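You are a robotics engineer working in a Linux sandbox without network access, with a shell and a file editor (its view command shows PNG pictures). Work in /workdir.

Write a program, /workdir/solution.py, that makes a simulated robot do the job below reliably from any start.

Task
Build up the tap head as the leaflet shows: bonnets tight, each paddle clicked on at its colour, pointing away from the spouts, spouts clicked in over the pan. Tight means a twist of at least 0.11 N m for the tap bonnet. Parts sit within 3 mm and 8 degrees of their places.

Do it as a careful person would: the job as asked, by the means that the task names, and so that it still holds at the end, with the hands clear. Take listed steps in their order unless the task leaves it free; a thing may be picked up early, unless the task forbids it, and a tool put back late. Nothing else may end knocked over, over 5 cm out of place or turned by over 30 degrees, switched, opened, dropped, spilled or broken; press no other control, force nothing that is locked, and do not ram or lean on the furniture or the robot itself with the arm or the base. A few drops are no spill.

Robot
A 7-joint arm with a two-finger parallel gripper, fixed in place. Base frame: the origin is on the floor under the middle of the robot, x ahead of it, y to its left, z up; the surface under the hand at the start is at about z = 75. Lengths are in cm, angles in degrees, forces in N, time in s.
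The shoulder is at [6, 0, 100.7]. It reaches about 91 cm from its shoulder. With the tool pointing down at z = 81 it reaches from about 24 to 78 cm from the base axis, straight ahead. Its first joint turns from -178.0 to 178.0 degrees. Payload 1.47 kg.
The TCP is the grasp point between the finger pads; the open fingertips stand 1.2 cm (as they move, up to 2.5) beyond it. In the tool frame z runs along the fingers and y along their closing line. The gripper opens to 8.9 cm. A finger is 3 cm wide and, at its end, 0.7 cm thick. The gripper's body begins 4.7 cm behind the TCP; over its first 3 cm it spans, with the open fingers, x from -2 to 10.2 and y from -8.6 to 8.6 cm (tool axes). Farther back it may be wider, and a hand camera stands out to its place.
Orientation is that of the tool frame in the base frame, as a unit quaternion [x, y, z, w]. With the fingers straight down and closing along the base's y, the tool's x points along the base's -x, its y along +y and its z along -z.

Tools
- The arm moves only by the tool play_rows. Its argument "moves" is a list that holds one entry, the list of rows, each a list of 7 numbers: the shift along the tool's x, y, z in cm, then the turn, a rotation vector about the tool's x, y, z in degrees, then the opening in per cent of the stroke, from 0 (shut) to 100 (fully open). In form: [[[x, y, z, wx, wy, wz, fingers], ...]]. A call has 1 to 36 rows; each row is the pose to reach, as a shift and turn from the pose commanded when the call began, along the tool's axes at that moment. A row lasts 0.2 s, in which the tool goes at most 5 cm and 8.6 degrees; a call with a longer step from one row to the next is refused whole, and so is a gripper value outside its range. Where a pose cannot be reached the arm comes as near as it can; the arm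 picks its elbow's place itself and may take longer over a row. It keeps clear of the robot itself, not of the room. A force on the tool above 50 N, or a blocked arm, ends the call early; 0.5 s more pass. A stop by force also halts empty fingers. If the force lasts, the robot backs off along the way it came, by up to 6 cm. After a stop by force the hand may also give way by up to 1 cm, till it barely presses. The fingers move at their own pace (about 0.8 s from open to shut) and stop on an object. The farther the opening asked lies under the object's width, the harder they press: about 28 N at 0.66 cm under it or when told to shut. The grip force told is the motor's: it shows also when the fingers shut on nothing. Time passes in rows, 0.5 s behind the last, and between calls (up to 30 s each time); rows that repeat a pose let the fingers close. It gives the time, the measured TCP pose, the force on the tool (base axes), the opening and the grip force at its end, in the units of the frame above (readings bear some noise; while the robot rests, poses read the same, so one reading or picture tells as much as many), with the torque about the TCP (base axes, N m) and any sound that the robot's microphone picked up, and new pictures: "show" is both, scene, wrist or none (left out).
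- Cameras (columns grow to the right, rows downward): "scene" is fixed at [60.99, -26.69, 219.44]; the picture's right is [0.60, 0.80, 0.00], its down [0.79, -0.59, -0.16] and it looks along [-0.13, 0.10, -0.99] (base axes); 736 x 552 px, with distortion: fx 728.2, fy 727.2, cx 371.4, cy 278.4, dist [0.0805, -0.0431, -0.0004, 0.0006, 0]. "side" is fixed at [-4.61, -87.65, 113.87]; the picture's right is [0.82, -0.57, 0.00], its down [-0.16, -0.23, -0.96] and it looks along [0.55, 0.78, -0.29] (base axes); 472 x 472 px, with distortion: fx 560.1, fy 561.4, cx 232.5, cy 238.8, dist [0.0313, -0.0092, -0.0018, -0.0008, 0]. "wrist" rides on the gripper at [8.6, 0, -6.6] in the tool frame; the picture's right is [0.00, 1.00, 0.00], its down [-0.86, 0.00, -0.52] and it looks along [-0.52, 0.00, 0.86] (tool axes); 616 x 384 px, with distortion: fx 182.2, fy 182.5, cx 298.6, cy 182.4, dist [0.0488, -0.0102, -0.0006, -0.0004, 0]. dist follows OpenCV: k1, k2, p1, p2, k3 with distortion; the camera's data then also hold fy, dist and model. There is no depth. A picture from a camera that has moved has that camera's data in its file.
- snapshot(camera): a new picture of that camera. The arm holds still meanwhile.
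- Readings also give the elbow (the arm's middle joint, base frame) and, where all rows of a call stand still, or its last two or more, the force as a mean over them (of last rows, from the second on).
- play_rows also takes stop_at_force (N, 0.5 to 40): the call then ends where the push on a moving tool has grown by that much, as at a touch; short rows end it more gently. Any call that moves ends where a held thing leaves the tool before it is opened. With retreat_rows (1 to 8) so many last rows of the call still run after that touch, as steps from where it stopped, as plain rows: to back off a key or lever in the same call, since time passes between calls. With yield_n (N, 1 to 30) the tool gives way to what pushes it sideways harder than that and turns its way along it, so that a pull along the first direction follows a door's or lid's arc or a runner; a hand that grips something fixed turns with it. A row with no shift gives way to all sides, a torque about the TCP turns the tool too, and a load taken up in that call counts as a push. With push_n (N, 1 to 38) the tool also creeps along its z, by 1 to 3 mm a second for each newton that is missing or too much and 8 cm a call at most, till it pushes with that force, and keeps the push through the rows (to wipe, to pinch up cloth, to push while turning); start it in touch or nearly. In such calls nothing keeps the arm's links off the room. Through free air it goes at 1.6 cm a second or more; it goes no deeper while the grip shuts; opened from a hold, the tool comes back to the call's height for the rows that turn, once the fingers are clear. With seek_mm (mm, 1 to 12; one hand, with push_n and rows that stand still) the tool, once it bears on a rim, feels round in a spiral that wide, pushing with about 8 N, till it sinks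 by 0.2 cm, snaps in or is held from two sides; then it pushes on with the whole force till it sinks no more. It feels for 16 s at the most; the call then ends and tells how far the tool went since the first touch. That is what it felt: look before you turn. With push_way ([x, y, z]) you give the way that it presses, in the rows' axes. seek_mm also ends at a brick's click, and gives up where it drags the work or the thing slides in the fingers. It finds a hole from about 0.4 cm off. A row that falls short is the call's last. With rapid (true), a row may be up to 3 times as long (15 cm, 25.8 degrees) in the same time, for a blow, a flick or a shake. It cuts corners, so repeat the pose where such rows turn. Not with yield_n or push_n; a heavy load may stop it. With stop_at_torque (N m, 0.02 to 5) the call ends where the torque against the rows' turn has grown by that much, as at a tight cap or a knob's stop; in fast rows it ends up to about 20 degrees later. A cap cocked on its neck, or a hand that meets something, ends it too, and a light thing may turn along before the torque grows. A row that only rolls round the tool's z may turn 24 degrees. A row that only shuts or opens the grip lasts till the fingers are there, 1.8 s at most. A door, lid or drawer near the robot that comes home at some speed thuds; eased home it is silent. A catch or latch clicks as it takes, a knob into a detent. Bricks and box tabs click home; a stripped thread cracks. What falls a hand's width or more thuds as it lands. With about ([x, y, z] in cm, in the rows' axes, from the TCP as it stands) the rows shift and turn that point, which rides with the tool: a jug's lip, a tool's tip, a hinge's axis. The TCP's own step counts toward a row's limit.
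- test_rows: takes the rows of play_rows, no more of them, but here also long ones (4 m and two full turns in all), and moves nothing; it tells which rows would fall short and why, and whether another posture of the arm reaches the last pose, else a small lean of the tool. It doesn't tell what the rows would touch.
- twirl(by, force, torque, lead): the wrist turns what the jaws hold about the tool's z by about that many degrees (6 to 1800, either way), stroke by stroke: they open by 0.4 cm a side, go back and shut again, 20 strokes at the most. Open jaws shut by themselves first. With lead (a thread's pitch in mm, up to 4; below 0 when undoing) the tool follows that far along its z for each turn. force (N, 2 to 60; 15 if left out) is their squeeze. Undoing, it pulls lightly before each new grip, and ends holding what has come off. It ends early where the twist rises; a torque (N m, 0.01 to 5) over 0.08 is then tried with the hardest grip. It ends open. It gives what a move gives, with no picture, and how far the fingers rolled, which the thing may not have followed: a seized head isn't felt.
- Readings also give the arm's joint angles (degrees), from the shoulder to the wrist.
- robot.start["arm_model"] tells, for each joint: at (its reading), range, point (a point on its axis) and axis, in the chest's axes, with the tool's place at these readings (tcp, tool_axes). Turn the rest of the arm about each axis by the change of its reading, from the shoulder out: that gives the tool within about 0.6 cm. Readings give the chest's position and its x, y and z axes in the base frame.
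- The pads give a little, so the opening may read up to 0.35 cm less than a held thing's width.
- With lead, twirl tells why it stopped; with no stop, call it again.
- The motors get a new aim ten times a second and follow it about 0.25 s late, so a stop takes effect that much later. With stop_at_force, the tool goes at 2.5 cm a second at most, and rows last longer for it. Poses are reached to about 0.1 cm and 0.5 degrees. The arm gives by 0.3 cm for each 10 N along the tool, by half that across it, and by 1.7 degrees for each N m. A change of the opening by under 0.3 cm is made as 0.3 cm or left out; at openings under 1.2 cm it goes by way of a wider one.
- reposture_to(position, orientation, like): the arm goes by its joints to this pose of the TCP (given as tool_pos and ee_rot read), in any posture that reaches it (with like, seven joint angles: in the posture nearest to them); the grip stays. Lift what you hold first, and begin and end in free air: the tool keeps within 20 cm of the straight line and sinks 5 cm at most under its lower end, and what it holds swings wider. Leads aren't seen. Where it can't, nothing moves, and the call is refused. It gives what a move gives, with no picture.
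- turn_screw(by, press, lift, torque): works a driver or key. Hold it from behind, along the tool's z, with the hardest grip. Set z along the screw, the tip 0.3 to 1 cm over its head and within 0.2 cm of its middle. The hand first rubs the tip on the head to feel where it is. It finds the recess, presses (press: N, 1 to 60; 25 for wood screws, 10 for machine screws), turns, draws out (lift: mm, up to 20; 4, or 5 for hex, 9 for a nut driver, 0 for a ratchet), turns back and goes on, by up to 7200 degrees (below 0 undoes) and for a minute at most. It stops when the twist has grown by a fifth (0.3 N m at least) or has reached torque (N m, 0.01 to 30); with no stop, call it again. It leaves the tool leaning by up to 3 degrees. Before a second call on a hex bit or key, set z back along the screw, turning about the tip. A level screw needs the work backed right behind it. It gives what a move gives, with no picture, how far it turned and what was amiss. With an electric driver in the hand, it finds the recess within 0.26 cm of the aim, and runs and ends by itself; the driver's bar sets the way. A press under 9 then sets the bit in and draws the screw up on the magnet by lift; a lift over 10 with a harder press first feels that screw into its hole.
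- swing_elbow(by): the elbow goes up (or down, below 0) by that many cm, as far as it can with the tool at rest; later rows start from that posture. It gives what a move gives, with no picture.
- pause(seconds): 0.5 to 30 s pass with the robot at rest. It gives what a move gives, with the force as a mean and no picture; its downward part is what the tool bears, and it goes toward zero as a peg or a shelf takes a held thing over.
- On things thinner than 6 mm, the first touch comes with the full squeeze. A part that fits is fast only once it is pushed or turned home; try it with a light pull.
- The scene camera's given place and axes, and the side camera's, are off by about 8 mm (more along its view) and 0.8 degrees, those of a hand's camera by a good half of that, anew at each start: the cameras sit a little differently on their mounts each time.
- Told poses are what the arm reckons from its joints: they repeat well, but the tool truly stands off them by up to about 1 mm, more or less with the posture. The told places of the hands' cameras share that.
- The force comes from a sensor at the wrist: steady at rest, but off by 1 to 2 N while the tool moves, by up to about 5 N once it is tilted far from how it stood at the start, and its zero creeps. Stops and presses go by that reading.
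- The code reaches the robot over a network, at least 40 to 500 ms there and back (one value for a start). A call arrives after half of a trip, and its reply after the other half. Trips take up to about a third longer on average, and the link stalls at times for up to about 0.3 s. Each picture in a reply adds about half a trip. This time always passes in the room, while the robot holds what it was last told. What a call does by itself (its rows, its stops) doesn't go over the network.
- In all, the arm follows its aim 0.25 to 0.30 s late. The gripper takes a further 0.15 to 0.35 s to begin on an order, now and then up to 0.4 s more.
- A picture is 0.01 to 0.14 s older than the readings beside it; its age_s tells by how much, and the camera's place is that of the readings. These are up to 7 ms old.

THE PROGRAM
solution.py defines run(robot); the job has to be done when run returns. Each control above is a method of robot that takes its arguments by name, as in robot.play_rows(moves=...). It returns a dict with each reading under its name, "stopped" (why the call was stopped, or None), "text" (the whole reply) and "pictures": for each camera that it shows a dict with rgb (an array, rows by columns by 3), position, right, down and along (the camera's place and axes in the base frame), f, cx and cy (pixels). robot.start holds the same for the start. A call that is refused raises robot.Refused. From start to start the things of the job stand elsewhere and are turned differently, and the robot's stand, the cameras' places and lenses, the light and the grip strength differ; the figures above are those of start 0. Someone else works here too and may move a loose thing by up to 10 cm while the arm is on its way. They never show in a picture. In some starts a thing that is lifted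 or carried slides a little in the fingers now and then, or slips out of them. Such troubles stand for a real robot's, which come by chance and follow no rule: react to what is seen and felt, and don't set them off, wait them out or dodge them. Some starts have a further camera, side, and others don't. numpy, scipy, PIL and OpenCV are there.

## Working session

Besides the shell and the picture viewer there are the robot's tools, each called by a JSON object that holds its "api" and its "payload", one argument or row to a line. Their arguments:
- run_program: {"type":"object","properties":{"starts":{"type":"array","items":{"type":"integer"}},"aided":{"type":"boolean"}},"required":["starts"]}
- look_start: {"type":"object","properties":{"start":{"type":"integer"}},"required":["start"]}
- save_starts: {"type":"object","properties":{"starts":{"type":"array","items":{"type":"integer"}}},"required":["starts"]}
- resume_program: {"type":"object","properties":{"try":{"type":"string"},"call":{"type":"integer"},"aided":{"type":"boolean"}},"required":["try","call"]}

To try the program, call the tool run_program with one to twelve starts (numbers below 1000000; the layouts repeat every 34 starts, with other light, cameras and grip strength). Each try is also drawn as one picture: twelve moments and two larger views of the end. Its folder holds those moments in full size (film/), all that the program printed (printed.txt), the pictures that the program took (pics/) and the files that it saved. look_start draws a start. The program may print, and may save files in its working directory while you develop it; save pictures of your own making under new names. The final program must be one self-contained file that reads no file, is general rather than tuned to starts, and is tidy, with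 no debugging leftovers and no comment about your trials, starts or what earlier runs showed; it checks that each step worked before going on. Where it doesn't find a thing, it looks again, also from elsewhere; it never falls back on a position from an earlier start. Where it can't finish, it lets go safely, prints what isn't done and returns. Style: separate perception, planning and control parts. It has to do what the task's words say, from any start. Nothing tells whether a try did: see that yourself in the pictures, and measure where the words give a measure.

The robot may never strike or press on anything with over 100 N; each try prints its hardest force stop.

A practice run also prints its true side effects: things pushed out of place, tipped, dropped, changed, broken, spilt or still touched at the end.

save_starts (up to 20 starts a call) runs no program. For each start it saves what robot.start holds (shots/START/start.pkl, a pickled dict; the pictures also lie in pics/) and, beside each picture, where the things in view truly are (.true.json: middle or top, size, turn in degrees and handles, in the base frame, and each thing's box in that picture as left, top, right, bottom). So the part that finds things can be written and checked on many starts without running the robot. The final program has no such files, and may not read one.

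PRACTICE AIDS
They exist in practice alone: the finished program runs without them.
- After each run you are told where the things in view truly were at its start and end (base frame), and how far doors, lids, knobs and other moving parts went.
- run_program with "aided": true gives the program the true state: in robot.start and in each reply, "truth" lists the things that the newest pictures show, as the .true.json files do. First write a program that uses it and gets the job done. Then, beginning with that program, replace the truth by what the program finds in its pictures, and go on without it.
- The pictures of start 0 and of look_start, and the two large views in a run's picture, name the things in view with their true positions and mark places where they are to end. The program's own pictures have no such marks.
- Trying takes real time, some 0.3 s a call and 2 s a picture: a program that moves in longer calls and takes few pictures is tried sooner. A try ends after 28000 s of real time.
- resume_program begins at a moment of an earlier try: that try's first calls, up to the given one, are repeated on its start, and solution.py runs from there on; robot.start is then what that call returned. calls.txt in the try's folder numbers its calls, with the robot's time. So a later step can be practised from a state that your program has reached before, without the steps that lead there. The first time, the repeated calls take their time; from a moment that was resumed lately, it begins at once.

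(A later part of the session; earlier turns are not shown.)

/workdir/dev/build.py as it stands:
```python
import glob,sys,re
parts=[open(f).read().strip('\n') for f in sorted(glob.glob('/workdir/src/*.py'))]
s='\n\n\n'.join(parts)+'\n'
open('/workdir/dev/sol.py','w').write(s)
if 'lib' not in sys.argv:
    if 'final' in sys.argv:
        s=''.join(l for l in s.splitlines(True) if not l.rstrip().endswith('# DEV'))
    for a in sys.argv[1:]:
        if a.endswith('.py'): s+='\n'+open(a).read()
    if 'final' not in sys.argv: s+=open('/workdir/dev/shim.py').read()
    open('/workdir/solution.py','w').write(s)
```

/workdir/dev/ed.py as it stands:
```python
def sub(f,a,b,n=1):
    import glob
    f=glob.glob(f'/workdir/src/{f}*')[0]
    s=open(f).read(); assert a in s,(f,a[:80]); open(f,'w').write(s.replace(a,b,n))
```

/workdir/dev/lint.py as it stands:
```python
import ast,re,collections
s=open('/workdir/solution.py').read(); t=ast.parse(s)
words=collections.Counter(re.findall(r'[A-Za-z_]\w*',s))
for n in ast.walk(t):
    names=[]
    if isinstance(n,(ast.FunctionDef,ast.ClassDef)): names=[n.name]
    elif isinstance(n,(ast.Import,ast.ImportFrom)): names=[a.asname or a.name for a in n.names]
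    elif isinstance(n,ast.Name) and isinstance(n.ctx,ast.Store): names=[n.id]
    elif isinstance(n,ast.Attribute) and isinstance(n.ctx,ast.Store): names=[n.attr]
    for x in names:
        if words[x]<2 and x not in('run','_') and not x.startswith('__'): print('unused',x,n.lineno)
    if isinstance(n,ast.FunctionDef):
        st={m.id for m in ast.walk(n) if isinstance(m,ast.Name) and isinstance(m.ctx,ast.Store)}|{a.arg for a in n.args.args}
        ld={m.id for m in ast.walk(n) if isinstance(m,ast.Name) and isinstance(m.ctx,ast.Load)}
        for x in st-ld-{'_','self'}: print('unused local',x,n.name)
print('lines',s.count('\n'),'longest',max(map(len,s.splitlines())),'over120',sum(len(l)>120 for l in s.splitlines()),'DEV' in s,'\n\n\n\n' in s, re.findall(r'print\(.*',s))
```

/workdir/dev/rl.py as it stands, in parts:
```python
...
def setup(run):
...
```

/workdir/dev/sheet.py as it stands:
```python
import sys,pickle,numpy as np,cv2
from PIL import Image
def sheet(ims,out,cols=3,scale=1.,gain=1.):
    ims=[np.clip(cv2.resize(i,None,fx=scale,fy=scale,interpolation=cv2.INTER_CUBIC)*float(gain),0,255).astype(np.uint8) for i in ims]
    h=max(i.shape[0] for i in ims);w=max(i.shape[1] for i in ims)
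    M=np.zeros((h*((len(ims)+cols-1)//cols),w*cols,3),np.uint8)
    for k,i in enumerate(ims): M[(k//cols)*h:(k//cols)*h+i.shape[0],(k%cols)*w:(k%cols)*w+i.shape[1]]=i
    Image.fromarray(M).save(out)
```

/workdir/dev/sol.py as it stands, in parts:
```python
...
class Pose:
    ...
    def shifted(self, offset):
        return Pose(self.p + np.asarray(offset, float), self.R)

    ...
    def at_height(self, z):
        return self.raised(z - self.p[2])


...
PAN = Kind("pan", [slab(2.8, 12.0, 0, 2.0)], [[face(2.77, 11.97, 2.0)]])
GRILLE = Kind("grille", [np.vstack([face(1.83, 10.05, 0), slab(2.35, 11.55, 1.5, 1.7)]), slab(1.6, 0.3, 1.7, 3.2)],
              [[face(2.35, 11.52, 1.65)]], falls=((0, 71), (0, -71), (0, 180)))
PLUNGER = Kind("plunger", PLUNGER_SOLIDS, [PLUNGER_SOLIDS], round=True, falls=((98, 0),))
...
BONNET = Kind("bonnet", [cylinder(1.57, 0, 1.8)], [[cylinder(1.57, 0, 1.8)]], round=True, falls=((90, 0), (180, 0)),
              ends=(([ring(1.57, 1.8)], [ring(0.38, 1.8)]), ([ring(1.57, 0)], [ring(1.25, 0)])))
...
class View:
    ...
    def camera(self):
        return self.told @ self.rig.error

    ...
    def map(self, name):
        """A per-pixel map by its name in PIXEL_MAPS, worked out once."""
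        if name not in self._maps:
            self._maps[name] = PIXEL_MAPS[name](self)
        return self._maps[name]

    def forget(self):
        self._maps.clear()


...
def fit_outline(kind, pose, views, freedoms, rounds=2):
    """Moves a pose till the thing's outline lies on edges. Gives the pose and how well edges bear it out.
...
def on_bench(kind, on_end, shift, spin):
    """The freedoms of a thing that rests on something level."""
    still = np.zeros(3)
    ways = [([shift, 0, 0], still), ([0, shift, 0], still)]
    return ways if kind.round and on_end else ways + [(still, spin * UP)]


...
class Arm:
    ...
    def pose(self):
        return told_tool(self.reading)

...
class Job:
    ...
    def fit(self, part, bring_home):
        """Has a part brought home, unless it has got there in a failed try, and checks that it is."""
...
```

View /workdir/v/a.png

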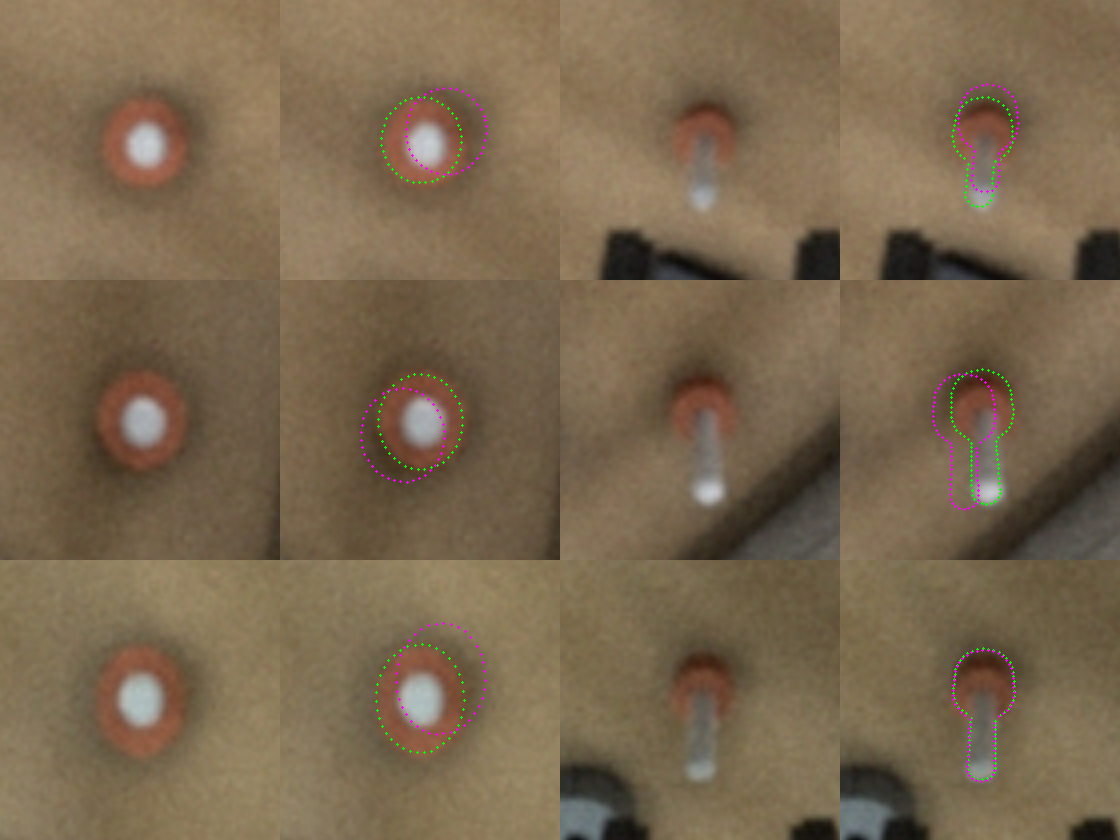

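```bash
cd /workdir && cat > /tmp/t7.py <<'E'
from rl import *
import os
rng=np.random.default_rng(0); out={}
for d in sorted(glob.glob('runs/04[01]*')+glob.glob('runs/038*')):
    run=d[5:]; log,vs,rig,head=setup(run)
    for v in vs:
        if 'inspect' not in v.where or not v.truth: continue
        ts=[t for t in map(true_thing,v.truth) if t and t.kind in (PLUNGER,BONNET) and t.pose.p[2]<75.3]
        t=min(ts,key=lambda t:np.linalg.norm((t.pose.p-v.camera.p)[:2]),default=None)
        if not t or np.linalg.norm((t.pose.p-v.camera.p)[:2])>4: continue
        t.pose=t.pose.at_height(head.pose.p[2])
        ref=fit_outline(t.kind,t.pose,[v],on_bench(t.kind,True,.15,10))[0]
        for k in range(3):
            prior=ref.shifted(np.r_[rng.normal(0,.17,2),0])
            fits=[fit_outline(t.kind,prior,[v],on_bench(t.kind,True,s,10)) for s in (.8,.3)]
            e=[np.linalg.norm(f[0].p-ref.p) for f in fits]
            out.setdefault(t.kind.name,[]).append(e+[e[int(fits[1][1]>fits[0][1])]])
        v.forget()
for k,e in out.items(): e=np.array(e); print(k,len(e),'wide/narrow/best-of >0.2:',(e>.2).sum(0))
E
dev/py /tmp/t7.py
```

```text
plunger 183 wide/narrow/best-of >0.2: [27  6  1]
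bonnet 156 wide/narrow/best-of >0.2: [0 0 0]
```

```bash
cd /workdir && cat > /tmp/e.py <<'E'
from ed import sub
sub('30','''        else:
            spin = 3.0 if thing.kind in (PAN, GRILLE) else 10.0
            thing.pose, _ = fit_outline(thing.kind, thing.pose, views, on_bench(thing.kind, thing.on_end, shift, spin))
''','''        else:                                    # a wide search alone may catch on an edge within the outline
            spin = 3.0 if thing.kind in (PAN, GRILLE) else 10.0
            fits = [fit_outline(thing.kind, thing.pose, views, on_bench(thing.kind, thing.on_end, reach, spin))
                    for reach in sorted({shift, 0.3})]
            thing.pose, _ = max(fits, key=lambda fit: fit[1])
''')
E
dev/py /tmp/e.py; python dev/build.py lib; grep -B3 -A6 "no bonnet is in sight" runs/041_start241/out.txt | cut -c1-150; grep -B3 -A3 "grille is not where" runs/041_start240/out.txt runs/040_start188/out.txt | cut -c1-150; grep -B4 -A3 "not gripped well" runs/040_start231/out.txt | cut -c1-150; cat src/30_bench.py | sed -n 215,415p
```

```text
[386]   twirled 1077 the twist at the wrist rose to the torque asked for [-0.04  0.03 -0.43]
[390]   top -0.02
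[391] fitting the bonnet of the blue valve
[391] While fitting the bonnet of the blue valve: no bonnet is in sight
[417]   seen bonnet 0.68 [0.07 0.04] [70.09 40.57 75.03]
[420]   seen bonnet 0.56 [0.   0.01] [70.09 40.57 75.03]
[422]   took bonnet 0 0 3.15 28.0 [ 75.  32.  78.   1. -12. 183.]
[428]   down 0.32
[429]   seek [-0.04  0.01 -0.02] stopped in row 4: it sank and bears again, or is held from two sides; 
[434] tightening the bonnet of the blue valve
runs/041_start240/out.txt-[120] fitting the grille
runs/041_start240/out.txt-[122]    ends 0.27 0.21
runs/041_start240/out.txt-[122]   seen grille 0.21 [ 1.45 -0.77] [33.01 -4.04 74.98]
runs/041_start240/out.txt:[122] While fitting the grille: the grille is not where it was
runs/041_start240/out.txt-[149]   fitted grille 0.17 [-0.69 -0.05  0.  ] -0.4
runs/041_start240/out.txt-[151]    ends 0.45 0.59
runs/041_start240/out.txt-[151]   seen grille 0.45 [-0.05  0.03] [33.91  1.34 74.98]
--
runs/040_start188/out.txt-[72] fitting the grille
runs/040_start188/out.txt-[74]    ends 0.15 0.03
runs/040_start188/out.txt-[74]   seen grille 0.03 [1.23 0.42] [ 32.81 -15.48  75.  ]
runs/040_start188/out.txt:[74] While fitting the grille: the grille is not where it was
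runs/040_start188/out.txt-[98]   fitted grille 0.2 [-0.64  0.09  0.  ] 0.0
runs/040_start188/out.txt-[100]    ends 0.6 0.81
runs/040_start188/out.txt-[100]   seen grille 0.6 [-0.07 -0.03] [ 28.92 -21.55  75.  ]
[197] fitting the spring of the yellow valve
[201]   seen spring 0.86 [0.1 0. ] [26.83 31.73 75.  ]
[205]   seen spring 0.17 [0. 0.] [26.83 31.73 75.  ]
[207]   took spring 0 0 0.76 0.1 [ 38.  56.  78.  10.   7. 124.]
[207] While fitting the spring of the yellow valve: the spring was not gripped well
[237]   seen spring 0.81 [-0.03  0.02] [32.22 36.38 75.  ]
[240]   seen spring 0.46 [0. 0.] [32.22 36.38 75.  ]
[242]   took spring 0 0 1.4 18.2 [ 45.  54.  78.   0.   0. 176.]
    dy, dx, *middle = cv2.fitLine(front[10:-10].astype(np.float32), cv2.DIST_WELSCH, 0, 0.01, 0.01).ravel()
    edge = ground.place(middle, heading([dx * np.sign(dy), abs(dy)]) - 90)
    spread = edge.local([ground.place(cell).p for cell in cells[::7]])
    sides = spread[spread[:, 0] < 7, 1]
    slices = [box((x, 22.0), (sides.min() - 0.2, sides.max() + 0.2), (0, 1.75 * (x + 0.6))) for x in np.arange(0, 15, 0.5)]
    return [Thing(Kind("leaflet", slices, []), edge)]


def find_long_things(ground, wanted):
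    """The pan and the grille, if they are still loose, and the two dark holders."""
    things = []
    for kinds in ((PAN,), (RACK, PEG_PLATE), (RACK, PEG_PLATE), (GRILLE,)):
        kinds = [kind for kind in kinds if kind in wanted and kind not in [thing.kind for thing in things]]
        if kinds:
            evidence = {PAN: ground.solid * (1 - ground.dark), GRILLE: np.maximum(ground.solid, ground.dark * ground.bench)}
            for guess in islice(ground.matches(kinds[0], evidence.get(kinds[0], ground.solid)), 3):
                thing = max((settle(kind, [guess], ground.views, 0.8, 3.0) for kind in kinds), key=lambda t: t.support)
                if thing.support > 0.3:
                    things.append(thing)
                    ground.erase(thing.solids)
                    ground.dark[ground.cover(thing.solids, 1.0)] = 0.0
                    break
    return things


def find_spouts(rack, views):
    """The spouts that stand in a rack."""
    found = []
    for hole in RACK_HOLES:
        guesses = [rack.pose @ Pose.flat(0, hole, RACK_FLOOR, yaw) @ SPOUT_LEAN for yaw in range(0, 360, 10)]
        seen = best_views(views, guesses[0].p + ring(4, 7, 8), 6)
        shine = [np.mean([view.sample(view.map("shine"), pose.at(ARCH[1:-1])) for view in seen]) for pose in guesses]
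        pose, support = fit_outline(SPOUT, guesses[int(np.argmax(shine))], seen, [(np.zeros(3), 8 * UP)])
        if support > 0.22:
            found.append(Thing(SPOUT, pose, support=support))
    return found


def floor_height(points, things, carriers=(TAP_HEAD, PEG_PLATE, RACK, GRILLE), inset=0.0):
    """The level that a part at each of some places must be resting on."""
    tops = BENCH_Z
    for thing in things:
        if thing.kind in carriers and thing.upright:
            spots = thing.pose.local(points)[..., :2]
            for solid in thing.kind.solids:
                over = ((solid.min(0)[:2] + inset < spots) & (spots < solid.max(0)[:2] - inset)).all(-1)
                tops = np.maximum(tops, over * (thing.pose.p[2] + solid[:, 2].max()))
    return tops


def find_springs(ground, things):
    """Whatever shines like a spring. Only a close look tells for sure, and whether it stands or lies."""
    head = things[0]
    barred = [solid for thing in things[1:] if thing.kind is not PEG_PLATE for solid in thing.solids]
    barred += [head.pose.at(solid) for solid in (BLOCK, LUGS, POCKET[0])]
    footprints = cv2.blur(ground.solid, (5, 5))
    found = []
    for strength, spot in ground.glints(ground.cover(barred, 0.3)):
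        floor = floor_height(spot.p, things)
        if floor > BENCH_Z or lookup(footprints, ground.cells(spot.p[None]))[0] > 0.4:
            spring = settle(SPRING, [spot.at_height(floor)], ground.views)
            found.append(replace(spring, support=spring.support + strength))
    return [spring for spring in found if spring.support > 0.24]


@dataclass
class Stock:
    """What is known to be on the bench."""
    head: Head
    fixed: list                                  # the tap head and what has been fitted to it
    loose: list = field(default_factory=list)
    unknown: np.ndarray = None                   # heights of all else, on the Grid
    letdowns: list = field(default_factory=list)     # (kind, place) where a part was not found or not got hold of
    botched: list = field(default_factory=list)      # (hold, tool pose) of each grasp that failed
    missing: list = field(default_factory=list)      # dropped parts, each where it was last known to be
    album: list = field(default_factory=list)        # (view, the things as they were then)

    @property
    def things(self):
        return self.fixed + self.loose

    @property
    def racks(self):
        return [thing for thing in self.loose if thing.kind is RACK]

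    def beyond_tape(self, pose):
        return abs(self.head.pose.local(pose.p)[1]) - STATION_HALF_WIDTH

    def forget_near(self, part, reach):
        """Strikes the loose and the missing parts of its kind off that were thought to lie where a part is."""
        self.loose, self.missing = ([thing for thing in things if thing.kind is not part.kind
                                     or np.linalg.norm(thing.middle - part.middle) > reach]
                                    for things in (self.loose, self.missing))

    def remember(self, views):
        for view, _ in self.album:
            view.forget()
        things = [replace(thing) for thing in self.things]
        self.album += [(view, things) for view in views]

    def changes_since(self, things):
        """The solids of what is known to have come or gone since there were some things."""
        return [solid for some, others in ((things, self.things), (self.things, things)) for thing in some
                if not any(other.kind.name == thing.kind.name and np.linalg.norm(other.pose.p - thing.pose.p) < 0.7
                           for other in others) for solid in thing.solids]

    def pictures_of(self, part, shun, roomy):
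        """From the album before a part was taken, four pictures that would show it well now and can be taken again."""
        reach = 4 + part.kind.size + 6 * (part.searches % 4)
        spots = plane_grid(Pose.flat(*part.middle[:2], floor_height(part.middle, self.things) + 1), reach, reach, reach / 4)
        ranked = []
        for view, things in self.album[:part.taken_after]:
            telling = view.sample(view.map("open") * (1 - view.paint(self.changes_since(things), 2)), spots)
            distance = max(np.linalg.norm(view.camera.p - spots, axis=-1).mean(), 16)
            ranked.append(((telling * steepness(view, spots)).mean() ** 2 / distance / (1 + shun.count(view)), view, things))
            view.forget()
        chosen = []
        for _, view, things in sorted(ranked, key=lambda entry: -entry[0]):
            if all(np.linalg.norm(view.camera.p - other.camera.p) > 7 for other, _ in chosen) and roomy(view.tool):
                chosen.append((view, things))
        return chosen[:4]

    def doubt(self, thing):
        """Notes a letdown. A part that a look round might not find again counts as missing."""
        self.letdowns.append((thing.kind, thing.middle))
        if thing.witnesses and thing in self.loose:
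            self.loose.remove(thing)
            self.missing.append(thing)

    def doubts(self, thing):
        """How often a part of this kind was looked or reached for at this place in vain."""
        return sum(kind is thing.kind and np.linalg.norm(place - thing.middle) < 0.8 for kind, place in self.letdowns)

    def botches(self, hold, pose):
        """How often a hold has failed with the jaws much as they are at a pose."""
        return sum(other is hold and np.linalg.norm(tool.p - pose.p) < 2.5 and abs(tool.R[:, 1] @ pose.R[:, 1]) > 0.9
                   for other, tool in self.botched)

    def promise(self, thing):
        """How good a choice a thing is.

        A dropped part comes first, but a spout that lies on the bench waits till the rack has room to stand it up in.
        Things beyond the tape rather belong to others, and a rack tips least if its middle spout is the last to go.
        """
        waits = thing.kind is SPOUT and thing.top < BENCH_Z + 2
        balances = thing.kind is SPOUT and any(np.linalg.norm(rack.pose.p - thing.pose.p) < 2 for rack in self.racks)
        return (thing.support + 0.8 * bool(thing.witnesses) - 1.2 * waits - 0.3 * (not thing.upright) - 0.25 * balances
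                - 0.5 * self.doubts(thing) - 0.06 * max(self.beyond_tape(thing.pose) + 2, 0))

    def count_spouts(self, racked):
        """Keeps as many spouts on the list of missing parts as are unaccounted for; some stood in the rack till now."""
        seen = [thing for thing in self.things if thing.kind is SPOUT]
        racked.sort(key=lambda spout: -min([np.linalg.norm(spout.pose.p - other.pose.p) for other in seen], default=0))
        gone = [thing for thing in self.missing if thing.kind is SPOUT] + racked
        self.missing = [thing for thing in self.missing if thing.kind is not SPOUT] + gone[:max(len(VALVE_YS) - len(seen), 0)]

    def update(self, views):
        """Finds all things in and near the station anew."""
        ground = Ground(views, self.head)
        racked = [thing for thing in self.loose if thing.kind is SPOUT and not thing.witnesses]
        self.loose = [thing for thing in self.loose if thing.witnesses]
        ground.erase([solid for thing in self.things for solid in thing.solids])
        for leaflet in find_leaflet(ground):
            self.loose.append(leaflet)
            ground.erase(leaflet.solids[::6])
        self.loose += find_long_things(ground, {PAN, GRILLE, RACK, PEG_PLATE} - {thing.kind for thing in self.fixed})
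        for spout in [spout for rack in self.racks for spout in find_spouts(rack, views)]:
            self.forget_near(spout, 1.5)
            self.loose.append(replace(spout, taken_after=len(self.album) + len(views)))
        self.count_spouts(racked)

        def keep(thing, least, colour=""):
            if thing.support > least and self.beyond_tape(thing.pose) < 10:
                self.loose.append(replace(thing, colour=colour))
                ground.erase(thing.solids)

        for colour in COLOURS:
            for spot in ground.patches(colour, 2.0, 20.0):
                keep(find_hollow_part(PADDLE, spot, views, 0.8), 0.42, colour)
        for spot in ground.patches("orange", 0.4, 4.0):
            keep(find_plunger(spot, views), 0.32)
        for spot in ground.patches("grey", 4.0, 12.0):
            keep(find_hollow_part(BONNET, spot, views, 0.5), 0.4)
        for spring in find_springs(ground, self.things):
            keep(spring, 0.0)
        self.unknown = ground.heights()
        self.remember(views)

    def check_springs(self, view, area, half_x, half_y):
        """Replaces the springs guessed on a patch by those that a close view shows there. Gives these."""
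        others = [solid for thing in self.things if thing.kind in (PAN, GRILLE, BONNET, PADDLE, SPOUT) for solid in thing.solids]
        found = springs_in(view, area, half_x, half_y, partial(floor_height, things=self.things), others)
        for guess in [thing for thing in self.loose if thing.kind is SPRING]:
            if any(np.linalg.norm(guess.middle - spring.middle) < 1.25 for spring in found):
                self.loose.remove(guess)
            elif (np.abs(area.local(guess.middle)[:2]) < [half_x, half_y]).all():
                self.loose.remove(guess)
                self.doubt(guess)
        self.loose += found
        return found
```

```bash
cd /workdir && python dev/build.py lib && dev/py dev/dry.py 2>&1 | tail -5; python dev/build.py final && python dev/lint.py; grep -c "DEV" solution.py; grep -n "open(\|pickle\|truth" solution.py; wc -l solution.py
```

```text
018_start113 L11 (stage spring[-15, 11]1) | (stage spring[-22, 16]1)
028_start187 L17 (stage yellow paddle[1, -31])
028_start189 L19 (stage spring[-9, 31]1)
017_start92 L24 (stage spring[-15, -8]1) | (stage spring[-20, 4]1)
017_start96 L28 (stage spring[-7, 15]1) | (stage spring[-20, 14]1)
lines 2759 longest 130 over120 33 False False ['print(f"While looking round: {trouble}")', 'print(f"While {what}: {trouble}")', 'print("Not done: all steps, as the tap head and its parts were not found.")', 'print("Not done: " + "; ".join(what for what, _ in left) + "." if left else "The tap head is built up.")']
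0
2759 solution.py
```

{"api": "run_program", "payload": {
  "starts": [244,245,246,247,248,249,250,251]
}}

```text
start 244: the program ran to its end; ended at 1748 s after 721 calls; force stops 0; side effects: none; picture: runs/043_start244/film.png
truly, at the start (base frame, cm): drip pan middle [34.6, 21.5, 76.0], turned -88.0 degrees; drip grille middle [35.3, -11.0, 76.6], turned -90.0 degrees; tap plunger middle [37.8, 40.9, 77.3], turned 134.0 degrees; tap spring middle [51.8, 16.2, 76.3], turned 106.0 degrees; tap plunger middle [56.5, 37.5, 77.3], turned -64.0 degrees; tap spring middle [52.0, 38.1, 75.7], turned 49.0 degrees; tap plunger middle [69.7, 17.2, 77.3], turned -148.0 degrees; tap spring middle [43.8, 12.4, 75.7], turned -54.0 degrees; tap bonnet middle [45.9, 39.8, 75.9], turned 64.0 degrees; red tap paddle middle [40.7, -41.2, 76.0], turned -146.0 degrees; spout middle [57.6, -20.7, 79.3], turned 36.0 degrees; tap bonnet middle [65.2, 31.3, 75.9], turned 100.0 degrees; yellow tap paddle middle [61.3, -32.6, 76.0], turned -168.0 degrees; spout middle [62.5, -17.1, 79.3], turned 36.0 degrees; tap bonnet middle [59.0, 46.2, 75.9], turned -107.0 degrees; blue tap paddle middle [75.7, -17.6, 76.0], turned -81.0 degrees
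truly, at the end (base frame, cm): drip pan middle [50.1, 6.0, 76.6], turned -90.0 degrees; drip grille middle [50.1, 6.0, 77.6], turned -90.0 degrees; tap plunger middle [60.5, 6.0, 81.9], turned 94.0 degrees; tap spring middle [60.4, 14.6, 81.6], turned 113.0 degrees; tap plunger middle [60.5, -2.4, 81.9], turned -113.0 degrees; tap spring middle [60.5, 6.0, 81.6], turned 11.0 degrees; tap plunger middle [60.4, 14.5, 81.9], turned 64.0 degrees; tap spring middle [60.5, -2.4, 81.5], turned -48.0 degrees; tap bonnet middle [60.5, 6.0, 81.9], turned 8.0 degrees; red tap paddle middle [62.3, 14.5, 83.8], turned -90.0 degrees; spout middle [53.6, 14.5, 81.6], turned -89.0 degrees; tap bonnet middle [60.5, -2.5, 81.9], turned 76.0 degrees; yellow tap paddle middle [62.3, 6.1, 83.8], turned -89.0 degrees; spout middle [53.6, 6.0, 81.6], turned -89.0 degrees; tap bonnet middle [60.5, 14.5, 81.9], turned -108.0 degrees; blue tap paddle middle [62.4, -2.4, 83.8], turned -89.0 degrees
While fitting the spout of the red valve: the spout did not click home
While fitting the spout of the blue valve: no spout is in sight
While fitting the spout of the blue valve: no spout is in sight
While fitting the spout of the blue valve: the arm was stopped: stopped in row 21: the held thing left the tool; the commanded pose is now the measured one
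The tap head is built up.

start 245: the program ran to its end; ended at 1173 s after 490 calls; force stops 0; side effects: none; picture: runs/043_start245/film.png
truly, at the start (base frame, cm): drip pan middle [33.7, 9.6, 76.0], turned -101.0 degrees; drip grille middle [32.2, -21.3, 76.6], turned -80.0 degrees; tap plunger middle [29.4, 34.2, 77.3], turned 146.0 degrees; tap spring middle [45.4, 4.2, 76.3], turned -59.0 degrees; tap plunger middle [61.6, -2.8, 77.3], turned 34.0 degrees; tap spring middle [63.5, -6.5, 75.7], turned 54.0 degrees; tap plunger middle [62.9, 13.8, 77.3], turned -29.0 degrees; tap spring middle [34.1, 33.6, 75.7], turned 103.0 degrees; tap bonnet middle [29.6, 28.6, 75.9], turned 102.0 degrees; red tap paddle middle [36.8, -37.9, 76.0], turned -118.0 degrees; spout middle [40.7, -28.2, 79.3], turned -16.0 degrees; tap bonnet middle [47.9, 25.7, 75.9], turned 101.0 degrees; yellow tap paddle middle [52.7, -45.7, 76.0], turned 125.0 degrees; spout middle [46.5, -29.9, 79.3], turned -16.0 degrees; tap bonnet middle [60.1, 27.8, 75.9], turned 117.0 degrees; blue tap paddle middle [63.1, -40.2, 76.0], turned -171.0 degrees
truly, at the end (base frame, cm): drip pan middle [45.3, -4.0, 76.6], turned 91.0 degrees; drip grille middle [45.2, -4.1, 77.6], turned -89.0 degrees; tap plunger middle [55.5, 4.5, 81.9], turned 96.0 degrees; tap spring middle [55.5, 4.5, 81.5], turned -72.0 degrees; tap plunger middle [55.6, -12.4, 81.9], turned -5.0 degrees; tap plunger middle [55.6, -4.0, 81.9], turned -42.0 degrees; tap spring middle [55.6, -12.6, 81.5], turned 36.0 degrees; tap bonnet middle [55.5, 4.5, 81.9], turned 65.0 degrees; red tap paddle middle [57.3, 4.6, 83.8], turned -89.0 degrees; spout middle [48.7, 4.5, 81.6], turned -89.0 degrees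; tap bonnet middle [55.5, -4.0, 81.9], turned 67.0 degrees; yellow tap paddle middle [57.4, -3.9, 83.8], turned -88.0 degrees; spout middle [48.7, -12.5, 81.6], turned -90.0 degrees; tap bonnet middle [55.5, -12.5, 81.9], turned 74.0 degrees; blue tap paddle middle [57.4, -12.5, 83.8], turned -90.0 degrees; spout middle [48.7, -4.1, 81.6], turned -88.0 degrees
The tap head is built up.

start 246: the program ran to its end; ended at 1344 s after 478 calls; force stops 0; side effects: none; picture: runs/043_start246/film.png
truly, at the start (base frame, cm): drip pan middle [18.3, 32.7, 76.0], turned -50.0 degrees; drip grille middle [40.3, 14.8, 76.6], turned -43.0 degrees; tap plunger middle [7.2, 52.4, 77.3], turned 98.0 degrees; tap spring middle [29.5, 73.2, 75.7], turned -120.0 degrees; tap plunger middle [-3.1, 52.6, 77.3], turned -76.0 degrees; tap spring middle [32.8, 59.9, 75.7], turned -63.0 degrees; tap plunger middle [37.5, 61.8, 77.3], turned -78.0 degrees; tap spring middle [27.6, 45.6, 75.7], turned 91.0 degrees; tap bonnet middle [21.9, 57.2, 75.9], turned -113.0 degrees; red tap paddle middle [58.5, -1.4, 76.0], turned -65.0 degrees; spout middle [56.4, 15.8, 79.3], turned 40.0 degrees; tap bonnet middle [16.2, 53.8, 75.9], turned -84.0 degrees; yellow tap paddle middle [53.2, 5.5, 76.0], turned 112.0 degrees; spout middle [61.0, 19.6, 79.3], turned 40.0 degrees; tap bonnet middle [17.7, 65.3, 75.9], turned -150.0 degrees; blue tap paddle middle [79.7, 22.1, 76.0], turned 132.0 degrees
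truly, at the end (base frame, cm): drip pan middle [38.4, 32.6, 76.6], turned 135.0 degrees; drip grille middle [38.4, 32.7, 77.6], turned -45.0 degrees; tap plunger middle [39.5, 45.9, 81.9], turned 72.0 degrees; tap spring middle [45.5, 39.9, 81.6], turned -139.0 degrees; tap plunger middle [51.6, 33.9, 81.9], turned -144.0 degrees; tap spring middle [51.6, 33.9, 81.6], turned -97.0 degrees; tap plunger middle [45.5, 40.0, 81.9], turned -100.0 degrees; tap spring middle [39.6, 45.9, 81.6], turned 101.0 degrees; tap bonnet middle [39.6, 46.0, 81.9], turned -125.0 degrees; red tap paddle middle [40.9, 47.3, 83.8], turned -45.0 degrees; spout middle [34.8, 41.1, 81.6], turned -45.0 degrees; tap bonnet middle [51.6, 33.9, 81.9], turned -125.0 degrees; yellow tap paddle middle [46.9, 41.2, 83.8], turned -46.0 degrees; spout middle [46.8, 29.1, 81.6], turned -45.0 degrees; tap bonnet middle [45.6, 40.0, 81.9], turned 170.0 degrees; blue tap paddle middle [52.9, 35.3, 83.8], turned -42.0 degrees
The tap head is built up.

start 247: the program ran to its end; ended at 1781 s after 845 calls; force stops 0; side effects: none; picture: runs/043_start247/film.png
truly, at the start (base frame, cm): drip pan middle [30.9, 19.9, 76.0], turned -96.0 degrees; drip grille middle [30.2, -14.1, 76.6], turned -86.0 degrees; tap plunger middle [38.8, 15.4, 77.3], turned -26.0 degrees; tap spring middle [37.6, 7.9, 75.7], turned 64.0 degrees; tap plunger middle [57.7, 16.5, 77.3], turned 123.0 degrees; tap spring middle [34.3, 0.5, 75.7], turned 151.0 degrees; tap plunger middle [51.6, 35.8, 77.3], turned -4.0 degrees; tap spring middle [38.5, 11.6, 75.7], turned -68.0 degrees; tap bonnet middle [39.7, 29.7, 75.9], turned 126.0 degrees; red tap paddle middle [33.3, -41.3, 76.0], turned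 40.0 degrees; spout middle [41.1, -22.4, 79.3], turned -3.0 degrees; tap bonnet middle [50.5, 30.1, 75.9], turned -136.0 degrees; yellow tap paddle middle [46.6, -34.0, 76.0], turned 66.0 degrees; spout middle [47.1, -22.7, 79.3], turned -3.0 degrees; tap bonnet middle [70.5, 26.0, 75.9], turned -77.0 degrees; blue tap paddle middle [56.6, -34.1, 76.0], turned 149.0 degrees
truly, at the end (base frame, cm): drip pan middle [45.2, 0.9, 76.6], turned -90.0 degrees; drip grille middle [45.1, 0.9, 77.6], turned -90.0 degrees; tap plunger middle [55.6, 1.0, 81.9], turned -47.0 degrees; tap spring middle [55.6, 1.0, 81.6], turned 26.0 degrees; tap plunger middle [55.6, -7.5, 81.9], turned 30.0 degrees; tap spring middle [55.5, 9.5, 81.6], turned 167.0 degrees; tap plunger middle [55.5, 9.6, 81.9], turned -26.0 degrees; tap spring middle [55.5, -7.5, 81.6], turned -101.0 degrees; tap bonnet middle [55.5, 9.5, 81.9], turned 106.0 degrees; red tap paddle middle [57.3, 9.5, 83.8], turned -90.0 degrees; spout middle [41.1, -22.4, 79.3], turned -3.0 degrees; tap bonnet middle [55.5, 1.0, 81.9], turned -171.0 degrees; yellow tap paddle middle [66.7, -0.2, 76.0], turned 163.0 degrees; spout middle [47.1, -22.7, 79.3], turned -3.0 degrees; tap bonnet middle [55.5, -7.5, 81.9], turned -83.0 degrees; blue tap paddle middle [56.6, -34.1, 76.0], turned 149.0 degrees
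While fitting the yellow paddle: the yellow paddle does not show at its place
While fitting the yellow paddle: the yellow paddle cannot be got at
While fitting the yellow paddle: the yellow paddle cannot be got at
While fitting the yellow paddle: the yellow paddle cannot be got at
While fitting the yellow paddle: the fingers met something beside the yellow paddle
While fitting the yellow paddle: the yellow paddle cannot be got at
While fitting the yellow paddle: the yellow paddle cannot be got at
While fitting the yellow paddle: the yellow paddle cannot be got at
While fitting the yellow paddle: the yellow paddle cannot be got at
While fitting the yellow paddle: the yellow paddle cannot be got at
While fitting the yellow paddle: the yellow paddle cannot be got at
While fitting the yellow paddle: the yellow paddle cannot be got at
While fitting the yellow paddle: the yellow paddle cannot be got at
While fitting the yellow paddle: the yellow paddle cannot be got at
Not done: fitting the yellow paddle; clicking the yellow paddle on; fitting the blue paddle; clicking the blue paddle on; fitting the spout of the red valve; clicking the spout of the red valve in; fitting the spout of the yellow valve; clicking the spout of the yellow valve in; fitting the spout of the blue valve; clicking the spout of the blue valve in.

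start 248: the program ran to its end; ended at 1262 s after 509 calls; force stops 0; side effects: none; picture: runs/043_start248/film.png
truly, at the start (base frame, cm): drip pan middle [33.1, 31.8, 76.0], turned -91.0 degrees; drip grille middle [29.3, -2.0, 76.6], turned -92.0 degrees; tap plunger middle [63.2, 18.4, 77.3], turned 60.0 degrees; tap spring middle [43.8, 21.4, 76.3], turned 94.0 degrees; tap plunger middle [55.5, 48.3, 77.3], turned -69.0 degrees; tap spring middle [62.5, 5.5, 75.7], turned 8.0 degrees; tap plunger middle [65.2, 32.4, 77.3], turned -118.0 degrees; tap spring middle [71.1, 31.3, 75.7], turned 159.0 degrees; tap bonnet middle [31.1, 47.6, 75.9], turned 22.0 degrees; red tap paddle middle [33.1, -22.8, 76.0], turned -106.0 degrees; spout middle [44.6, -12.3, 79.3], turned -23.0 degrees; tap bonnet middle [44.9, 46.5, 75.9], turned -134.0 degrees; yellow tap paddle middle [40.6, -24.3, 76.0], turned -180.0 degrees; spout middle [50.1, -14.7, 79.3], turned -23.0 degrees; tap bonnet middle [64.1, 44.8, 75.9], turned -117.0 degrees; blue tap paddle middle [58.5, -29.3, 76.0], turned 101.0 degrees
truly, at the end (base frame, cm): drip pan middle [45.3, 11.1, 76.6], turned -90.0 degrees; drip grille middle [45.3, 11.0, 77.6], turned -90.0 degrees; tap plunger middle [55.5, 19.5, 81.9], turned 14.0 degrees; tap spring middle [55.5, 11.0, 81.6], turned 51.0 degrees; tap plunger middle [55.5, 2.5, 81.9], turned -105.0 degrees; tap bonnet middle [55.5, 19.5, 81.9], turned -4.0 degrees; red tap paddle middle [57.4, 19.5, 83.8], turned -90.0 degrees; spout middle [48.7, 19.4, 81.6], turned -88.0 degrees; tap bonnet middle [55.5, 11.0, 81.9], turned -172.0 degrees; yellow tap paddle middle [57.4, 11.0, 83.8], turned -90.0 degrees; spout middle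 [48.7, 2.5, 81.6], turned -90.0 degrees; tap bonnet middle [55.5, 2.5, 81.9], turned -143.0 degrees; blue tap paddle middle [57.3, 2.6, 83.8], turned -88.0 degrees; spout middle [48.7, 10.9, 81.6], turned -89.0 degrees; spout holder middle [51.2, -11.9, 75.9], turned -113.0 degrees; leaflet middle [77.4, 6.6, 88.3], turned -86.0 degrees
The tap head is built up.

start 249: the program ran to its end; ended at 1181 s after 511 calls; force stops 0; side effects: none; picture: runs/043_start249/film.png
truly, at the start (base frame, cm): drip pan middle [34.8, 23.7, 76.0], turned 81.0 degrees; drip grille middle [30.9, -4.2, 76.6], turned 87.0 degrees; tap plunger middle [59.9, 49.6, 77.3], turned -154.0 degrees; tap spring middle [43.1, 54.8, 75.7], turned -84.0 degrees; tap plunger middle [31.1, 42.5, 77.3], turned -43.0 degrees; tap spring middle [39.9, 27.3, 75.7], turned 129.0 degrees; tap plunger middle [46.8, 33.5, 77.3], turned -67.0 degrees; tap spring middle [47.2, 40.6, 76.7], turned -145.0 degrees; tap bonnet middle [39.2, 41.5, 75.9], turned 36.0 degrees; red tap paddle middle [46.2, -18.1, 76.0], turned -142.0 degrees; spout middle [41.9, -5.1, 79.3], turned -17.0 degrees; tap bonnet middle [38.8, 58.0, 75.9], turned -111.0 degrees; yellow tap paddle middle [58.5, -20.1, 76.0], turned 111.0 degrees; spout middle [47.6, -6.9, 79.3], turned -18.0 degrees; tap bonnet middle [51.0, 53.7, 75.9], turned -165.0 degrees; blue tap paddle middle [73.5, -8.8, 76.0], turned 71.0 degrees
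truly, at the end (base frame, cm): drip pan middle [45.2, 16.1, 76.6], turned 90.0 degrees; drip grille middle [45.3, 16.0, 77.6], turned 90.0 degrees; tap plunger middle [55.5, 16.1, 81.9], turned -178.0 degrees; tap spring middle [55.5, 24.6, 81.6], turned -105.0 degrees; tap plunger middle [55.5, 24.6, 81.9], turned -74.0 degrees; tap spring middle [55.6, 7.6, 81.6], turned 139.0 degrees; tap plunger middle [55.6, 7.5, 81.9], turned -92.0 degrees; tap spring middle [55.5, 16.1, 81.6], turned -150.0 degrees; tap bonnet middle [55.5, 7.5, 81.9], turned -6.0 degrees; red tap paddle middle [57.4, 24.5, 83.8], turned -90.0 degrees; spout middle [48.7, 15.9, 81.6], turned -89.0 degrees; tap bonnet middle [55.5, 24.5, 81.9], turned -167.0 degrees; yellow tap paddle middle [57.3, 16.0, 83.8], turned -89.0 degrees; spout middle [48.7, 7.5, 81.6], turned -89.0 degrees; tap bonnet middle [55.5, 16.0, 81.9], turned 170.0 degrees; blue tap paddle middle [57.3, 7.4, 83.8], turned -93.0 degrees
The tap head is built up.

start 250: the program ran to its end; ended at 1228 s after 508 calls; force stops 0; side effects: none; picture: runs/043_start250/film.png
truly, at the start (base frame, cm): drip pan middle [30.8, 17.8, 76.0], turned -93.0 degrees; drip grille middle [32.5, -9.8, 76.6], turned -87.0 degrees; tap plunger middle [64.4, 41.4, 77.3], turned -39.0 degrees; tap spring middle [50.7, 27.8, 76.7], turned 48.0 degrees; tap plunger middle [60.9, 7.9, 77.3], turned -52.0 degrees; tap spring middle [38.9, -0.6, 75.7], turned 68.0 degrees; tap plunger middle [44.2, 37.9, 77.3], turned 49.0 degrees; tap spring middle [37.9, 14.7, 75.7], turned 55.0 degrees; tap bonnet middle [38.1, 46.3, 75.9], turned -71.0 degrees; red tap paddle middle [31.6, -28.3, 76.0], turned -23.0 degrees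; spout middle [43.1, -24.3, 79.3], turned 9.0 degrees; tap bonnet middle [50.9, 39.5, 75.9], turned 143.0 degrees; yellow tap paddle middle [47.3, -32.1, 76.0], turned -1.0 degrees; spout middle [49.0, -23.4, 79.3], turned 9.0 degrees; tap bonnet middle [71.7, 27.0, 75.9], turned -45.0 degrees; blue tap paddle middle [64.1, -30.0, 76.0], turned 15.0 degrees
truly, at the end (base frame, cm): drip pan middle [45.2, 6.0, 76.6], turned -90.0 degrees; drip grille middle [45.3, 6.0, 77.6], turned -90.0 degrees; tap plunger middle [55.5, 6.1, 81.9], turned -69.0 degrees; tap spring middle [55.4, -2.5, 81.5], turned -1.0 degrees; tap plunger middle [55.5, -2.5, 81.9], turned 142.0 degrees; tap spring middle [55.6, 6.1, 81.5], turned 69.0 degrees; tap plunger middle [55.5, 14.6, 81.9], turned 22.0 degrees; tap spring middle [55.5, 14.6, 81.6], turned 63.0 degrees; tap bonnet middle [55.5, 14.5, 81.9], turned -117.0 degrees; red tap paddle middle [57.3, 14.6, 83.8], turned -89.0 degrees; spout middle [48.7, 6.0, 81.6], turned -89.0 degrees; tap bonnet middle [55.5, 6.0, 81.9], turned 98.0 degrees; yellow tap paddle middle [57.3, 6.0, 83.8], turned -91.0 degrees; spout middle [48.7, -2.5, 81.6], turned -89.0 degrees; tap bonnet middle [55.5, -2.5, 81.9], turned -60.0 degrees; blue tap paddle middle [57.4, -2.4, 83.8], turned -89.0 degrees
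While fitting the grille: the grille is not where it was
The tap head is built up.

start 251: the program ran to its end; ended at 1235 s after 519 calls; force stops 0; side effects: none; picture: runs/043_start251/film.png
truly, at the start (base frame, cm): drip pan middle [18.9, 42.8, 76.0], turned 128.0 degrees; drip grille middle [44.2, 19.0, 76.6], turned 140.0 degrees; tap plunger middle [39.8, 63.7, 77.3], turned 87.0 degrees; tap spring middle [24.9, 52.1, 75.7], turned -131.0 degrees; tap plunger middle [11.8, 63.2, 77.3], turned -109.0 degrees; tap spring middle [52.3, 49.3, 75.7], turned -119.0 degrees; tap plunger middle [19.5, 62.9, 77.3], turned 35.0 degrees; tap spring middle [30.2, 31.0, 75.7], turned -72.0 degrees; tap bonnet middle [16.6, 66.8, 75.9], turned 133.0 degrees; red tap paddle middle [57.4, 11.3, 76.0], turned -53.0 degrees; spout middle [55.1, 25.4, 79.3], turned 20.0 degrees; tap bonnet middle [21.9, 71.5, 75.9], turned -42.0 degrees; yellow tap paddle middle [59.5, 3.7, 76.0], turned -17.0 degrees; spout middle [60.7, 27.4, 79.3], turned 20.0 degrees; tap bonnet middle [29.5, 69.0, 75.9], turned 61.0 degrees; blue tap paddle middle [76.3, 26.5, 76.0], turned -121.0 degrees
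truly, at the end (base frame, cm): drip pan middle [38.5, 39.7, 76.6], turned 135.0 degrees; drip grille middle [38.4, 39.6, 77.6], turned 136.0 degrees; tap plunger middle [39.5, 53.0, 81.9], turned 62.0 degrees; tap spring middle [39.5, 53.1, 81.5], turned 135.0 degrees; tap plunger middle [51.6, 41.0, 81.9], turned -146.0 degrees; tap plunger middle [45.6, 47.1, 81.9], turned 23.0 degrees; tap spring middle [51.6, 41.1, 81.5], turned -69.0 degrees; tap bonnet middle [45.6, 47.0, 81.9], turned 99.0 degrees; red tap paddle middle [40.9, 54.3, 83.8], turned -46.0 degrees; spout middle [34.8, 48.2, 81.6], turned -44.0 degrees; tap bonnet middle [39.6, 53.0, 81.9], turned -73.0 degrees; yellow tap paddle middle [46.9, 48.3, 83.8], turned -45.0 degrees; spout middle [46.8, 36.2, 81.6], turned -45.0 degrees; tap bonnet middle [51.6, 41.0, 81.9], turned 32.0 degrees; blue tap paddle middle [52.9, 42.3, 83.8], turned -44.0 degrees; spout middle [40.8, 42.2, 81.6], turned -45.0 degrees
While fitting the spring of the blue valve: the spring was not gripped well
The tap head is built up.
```

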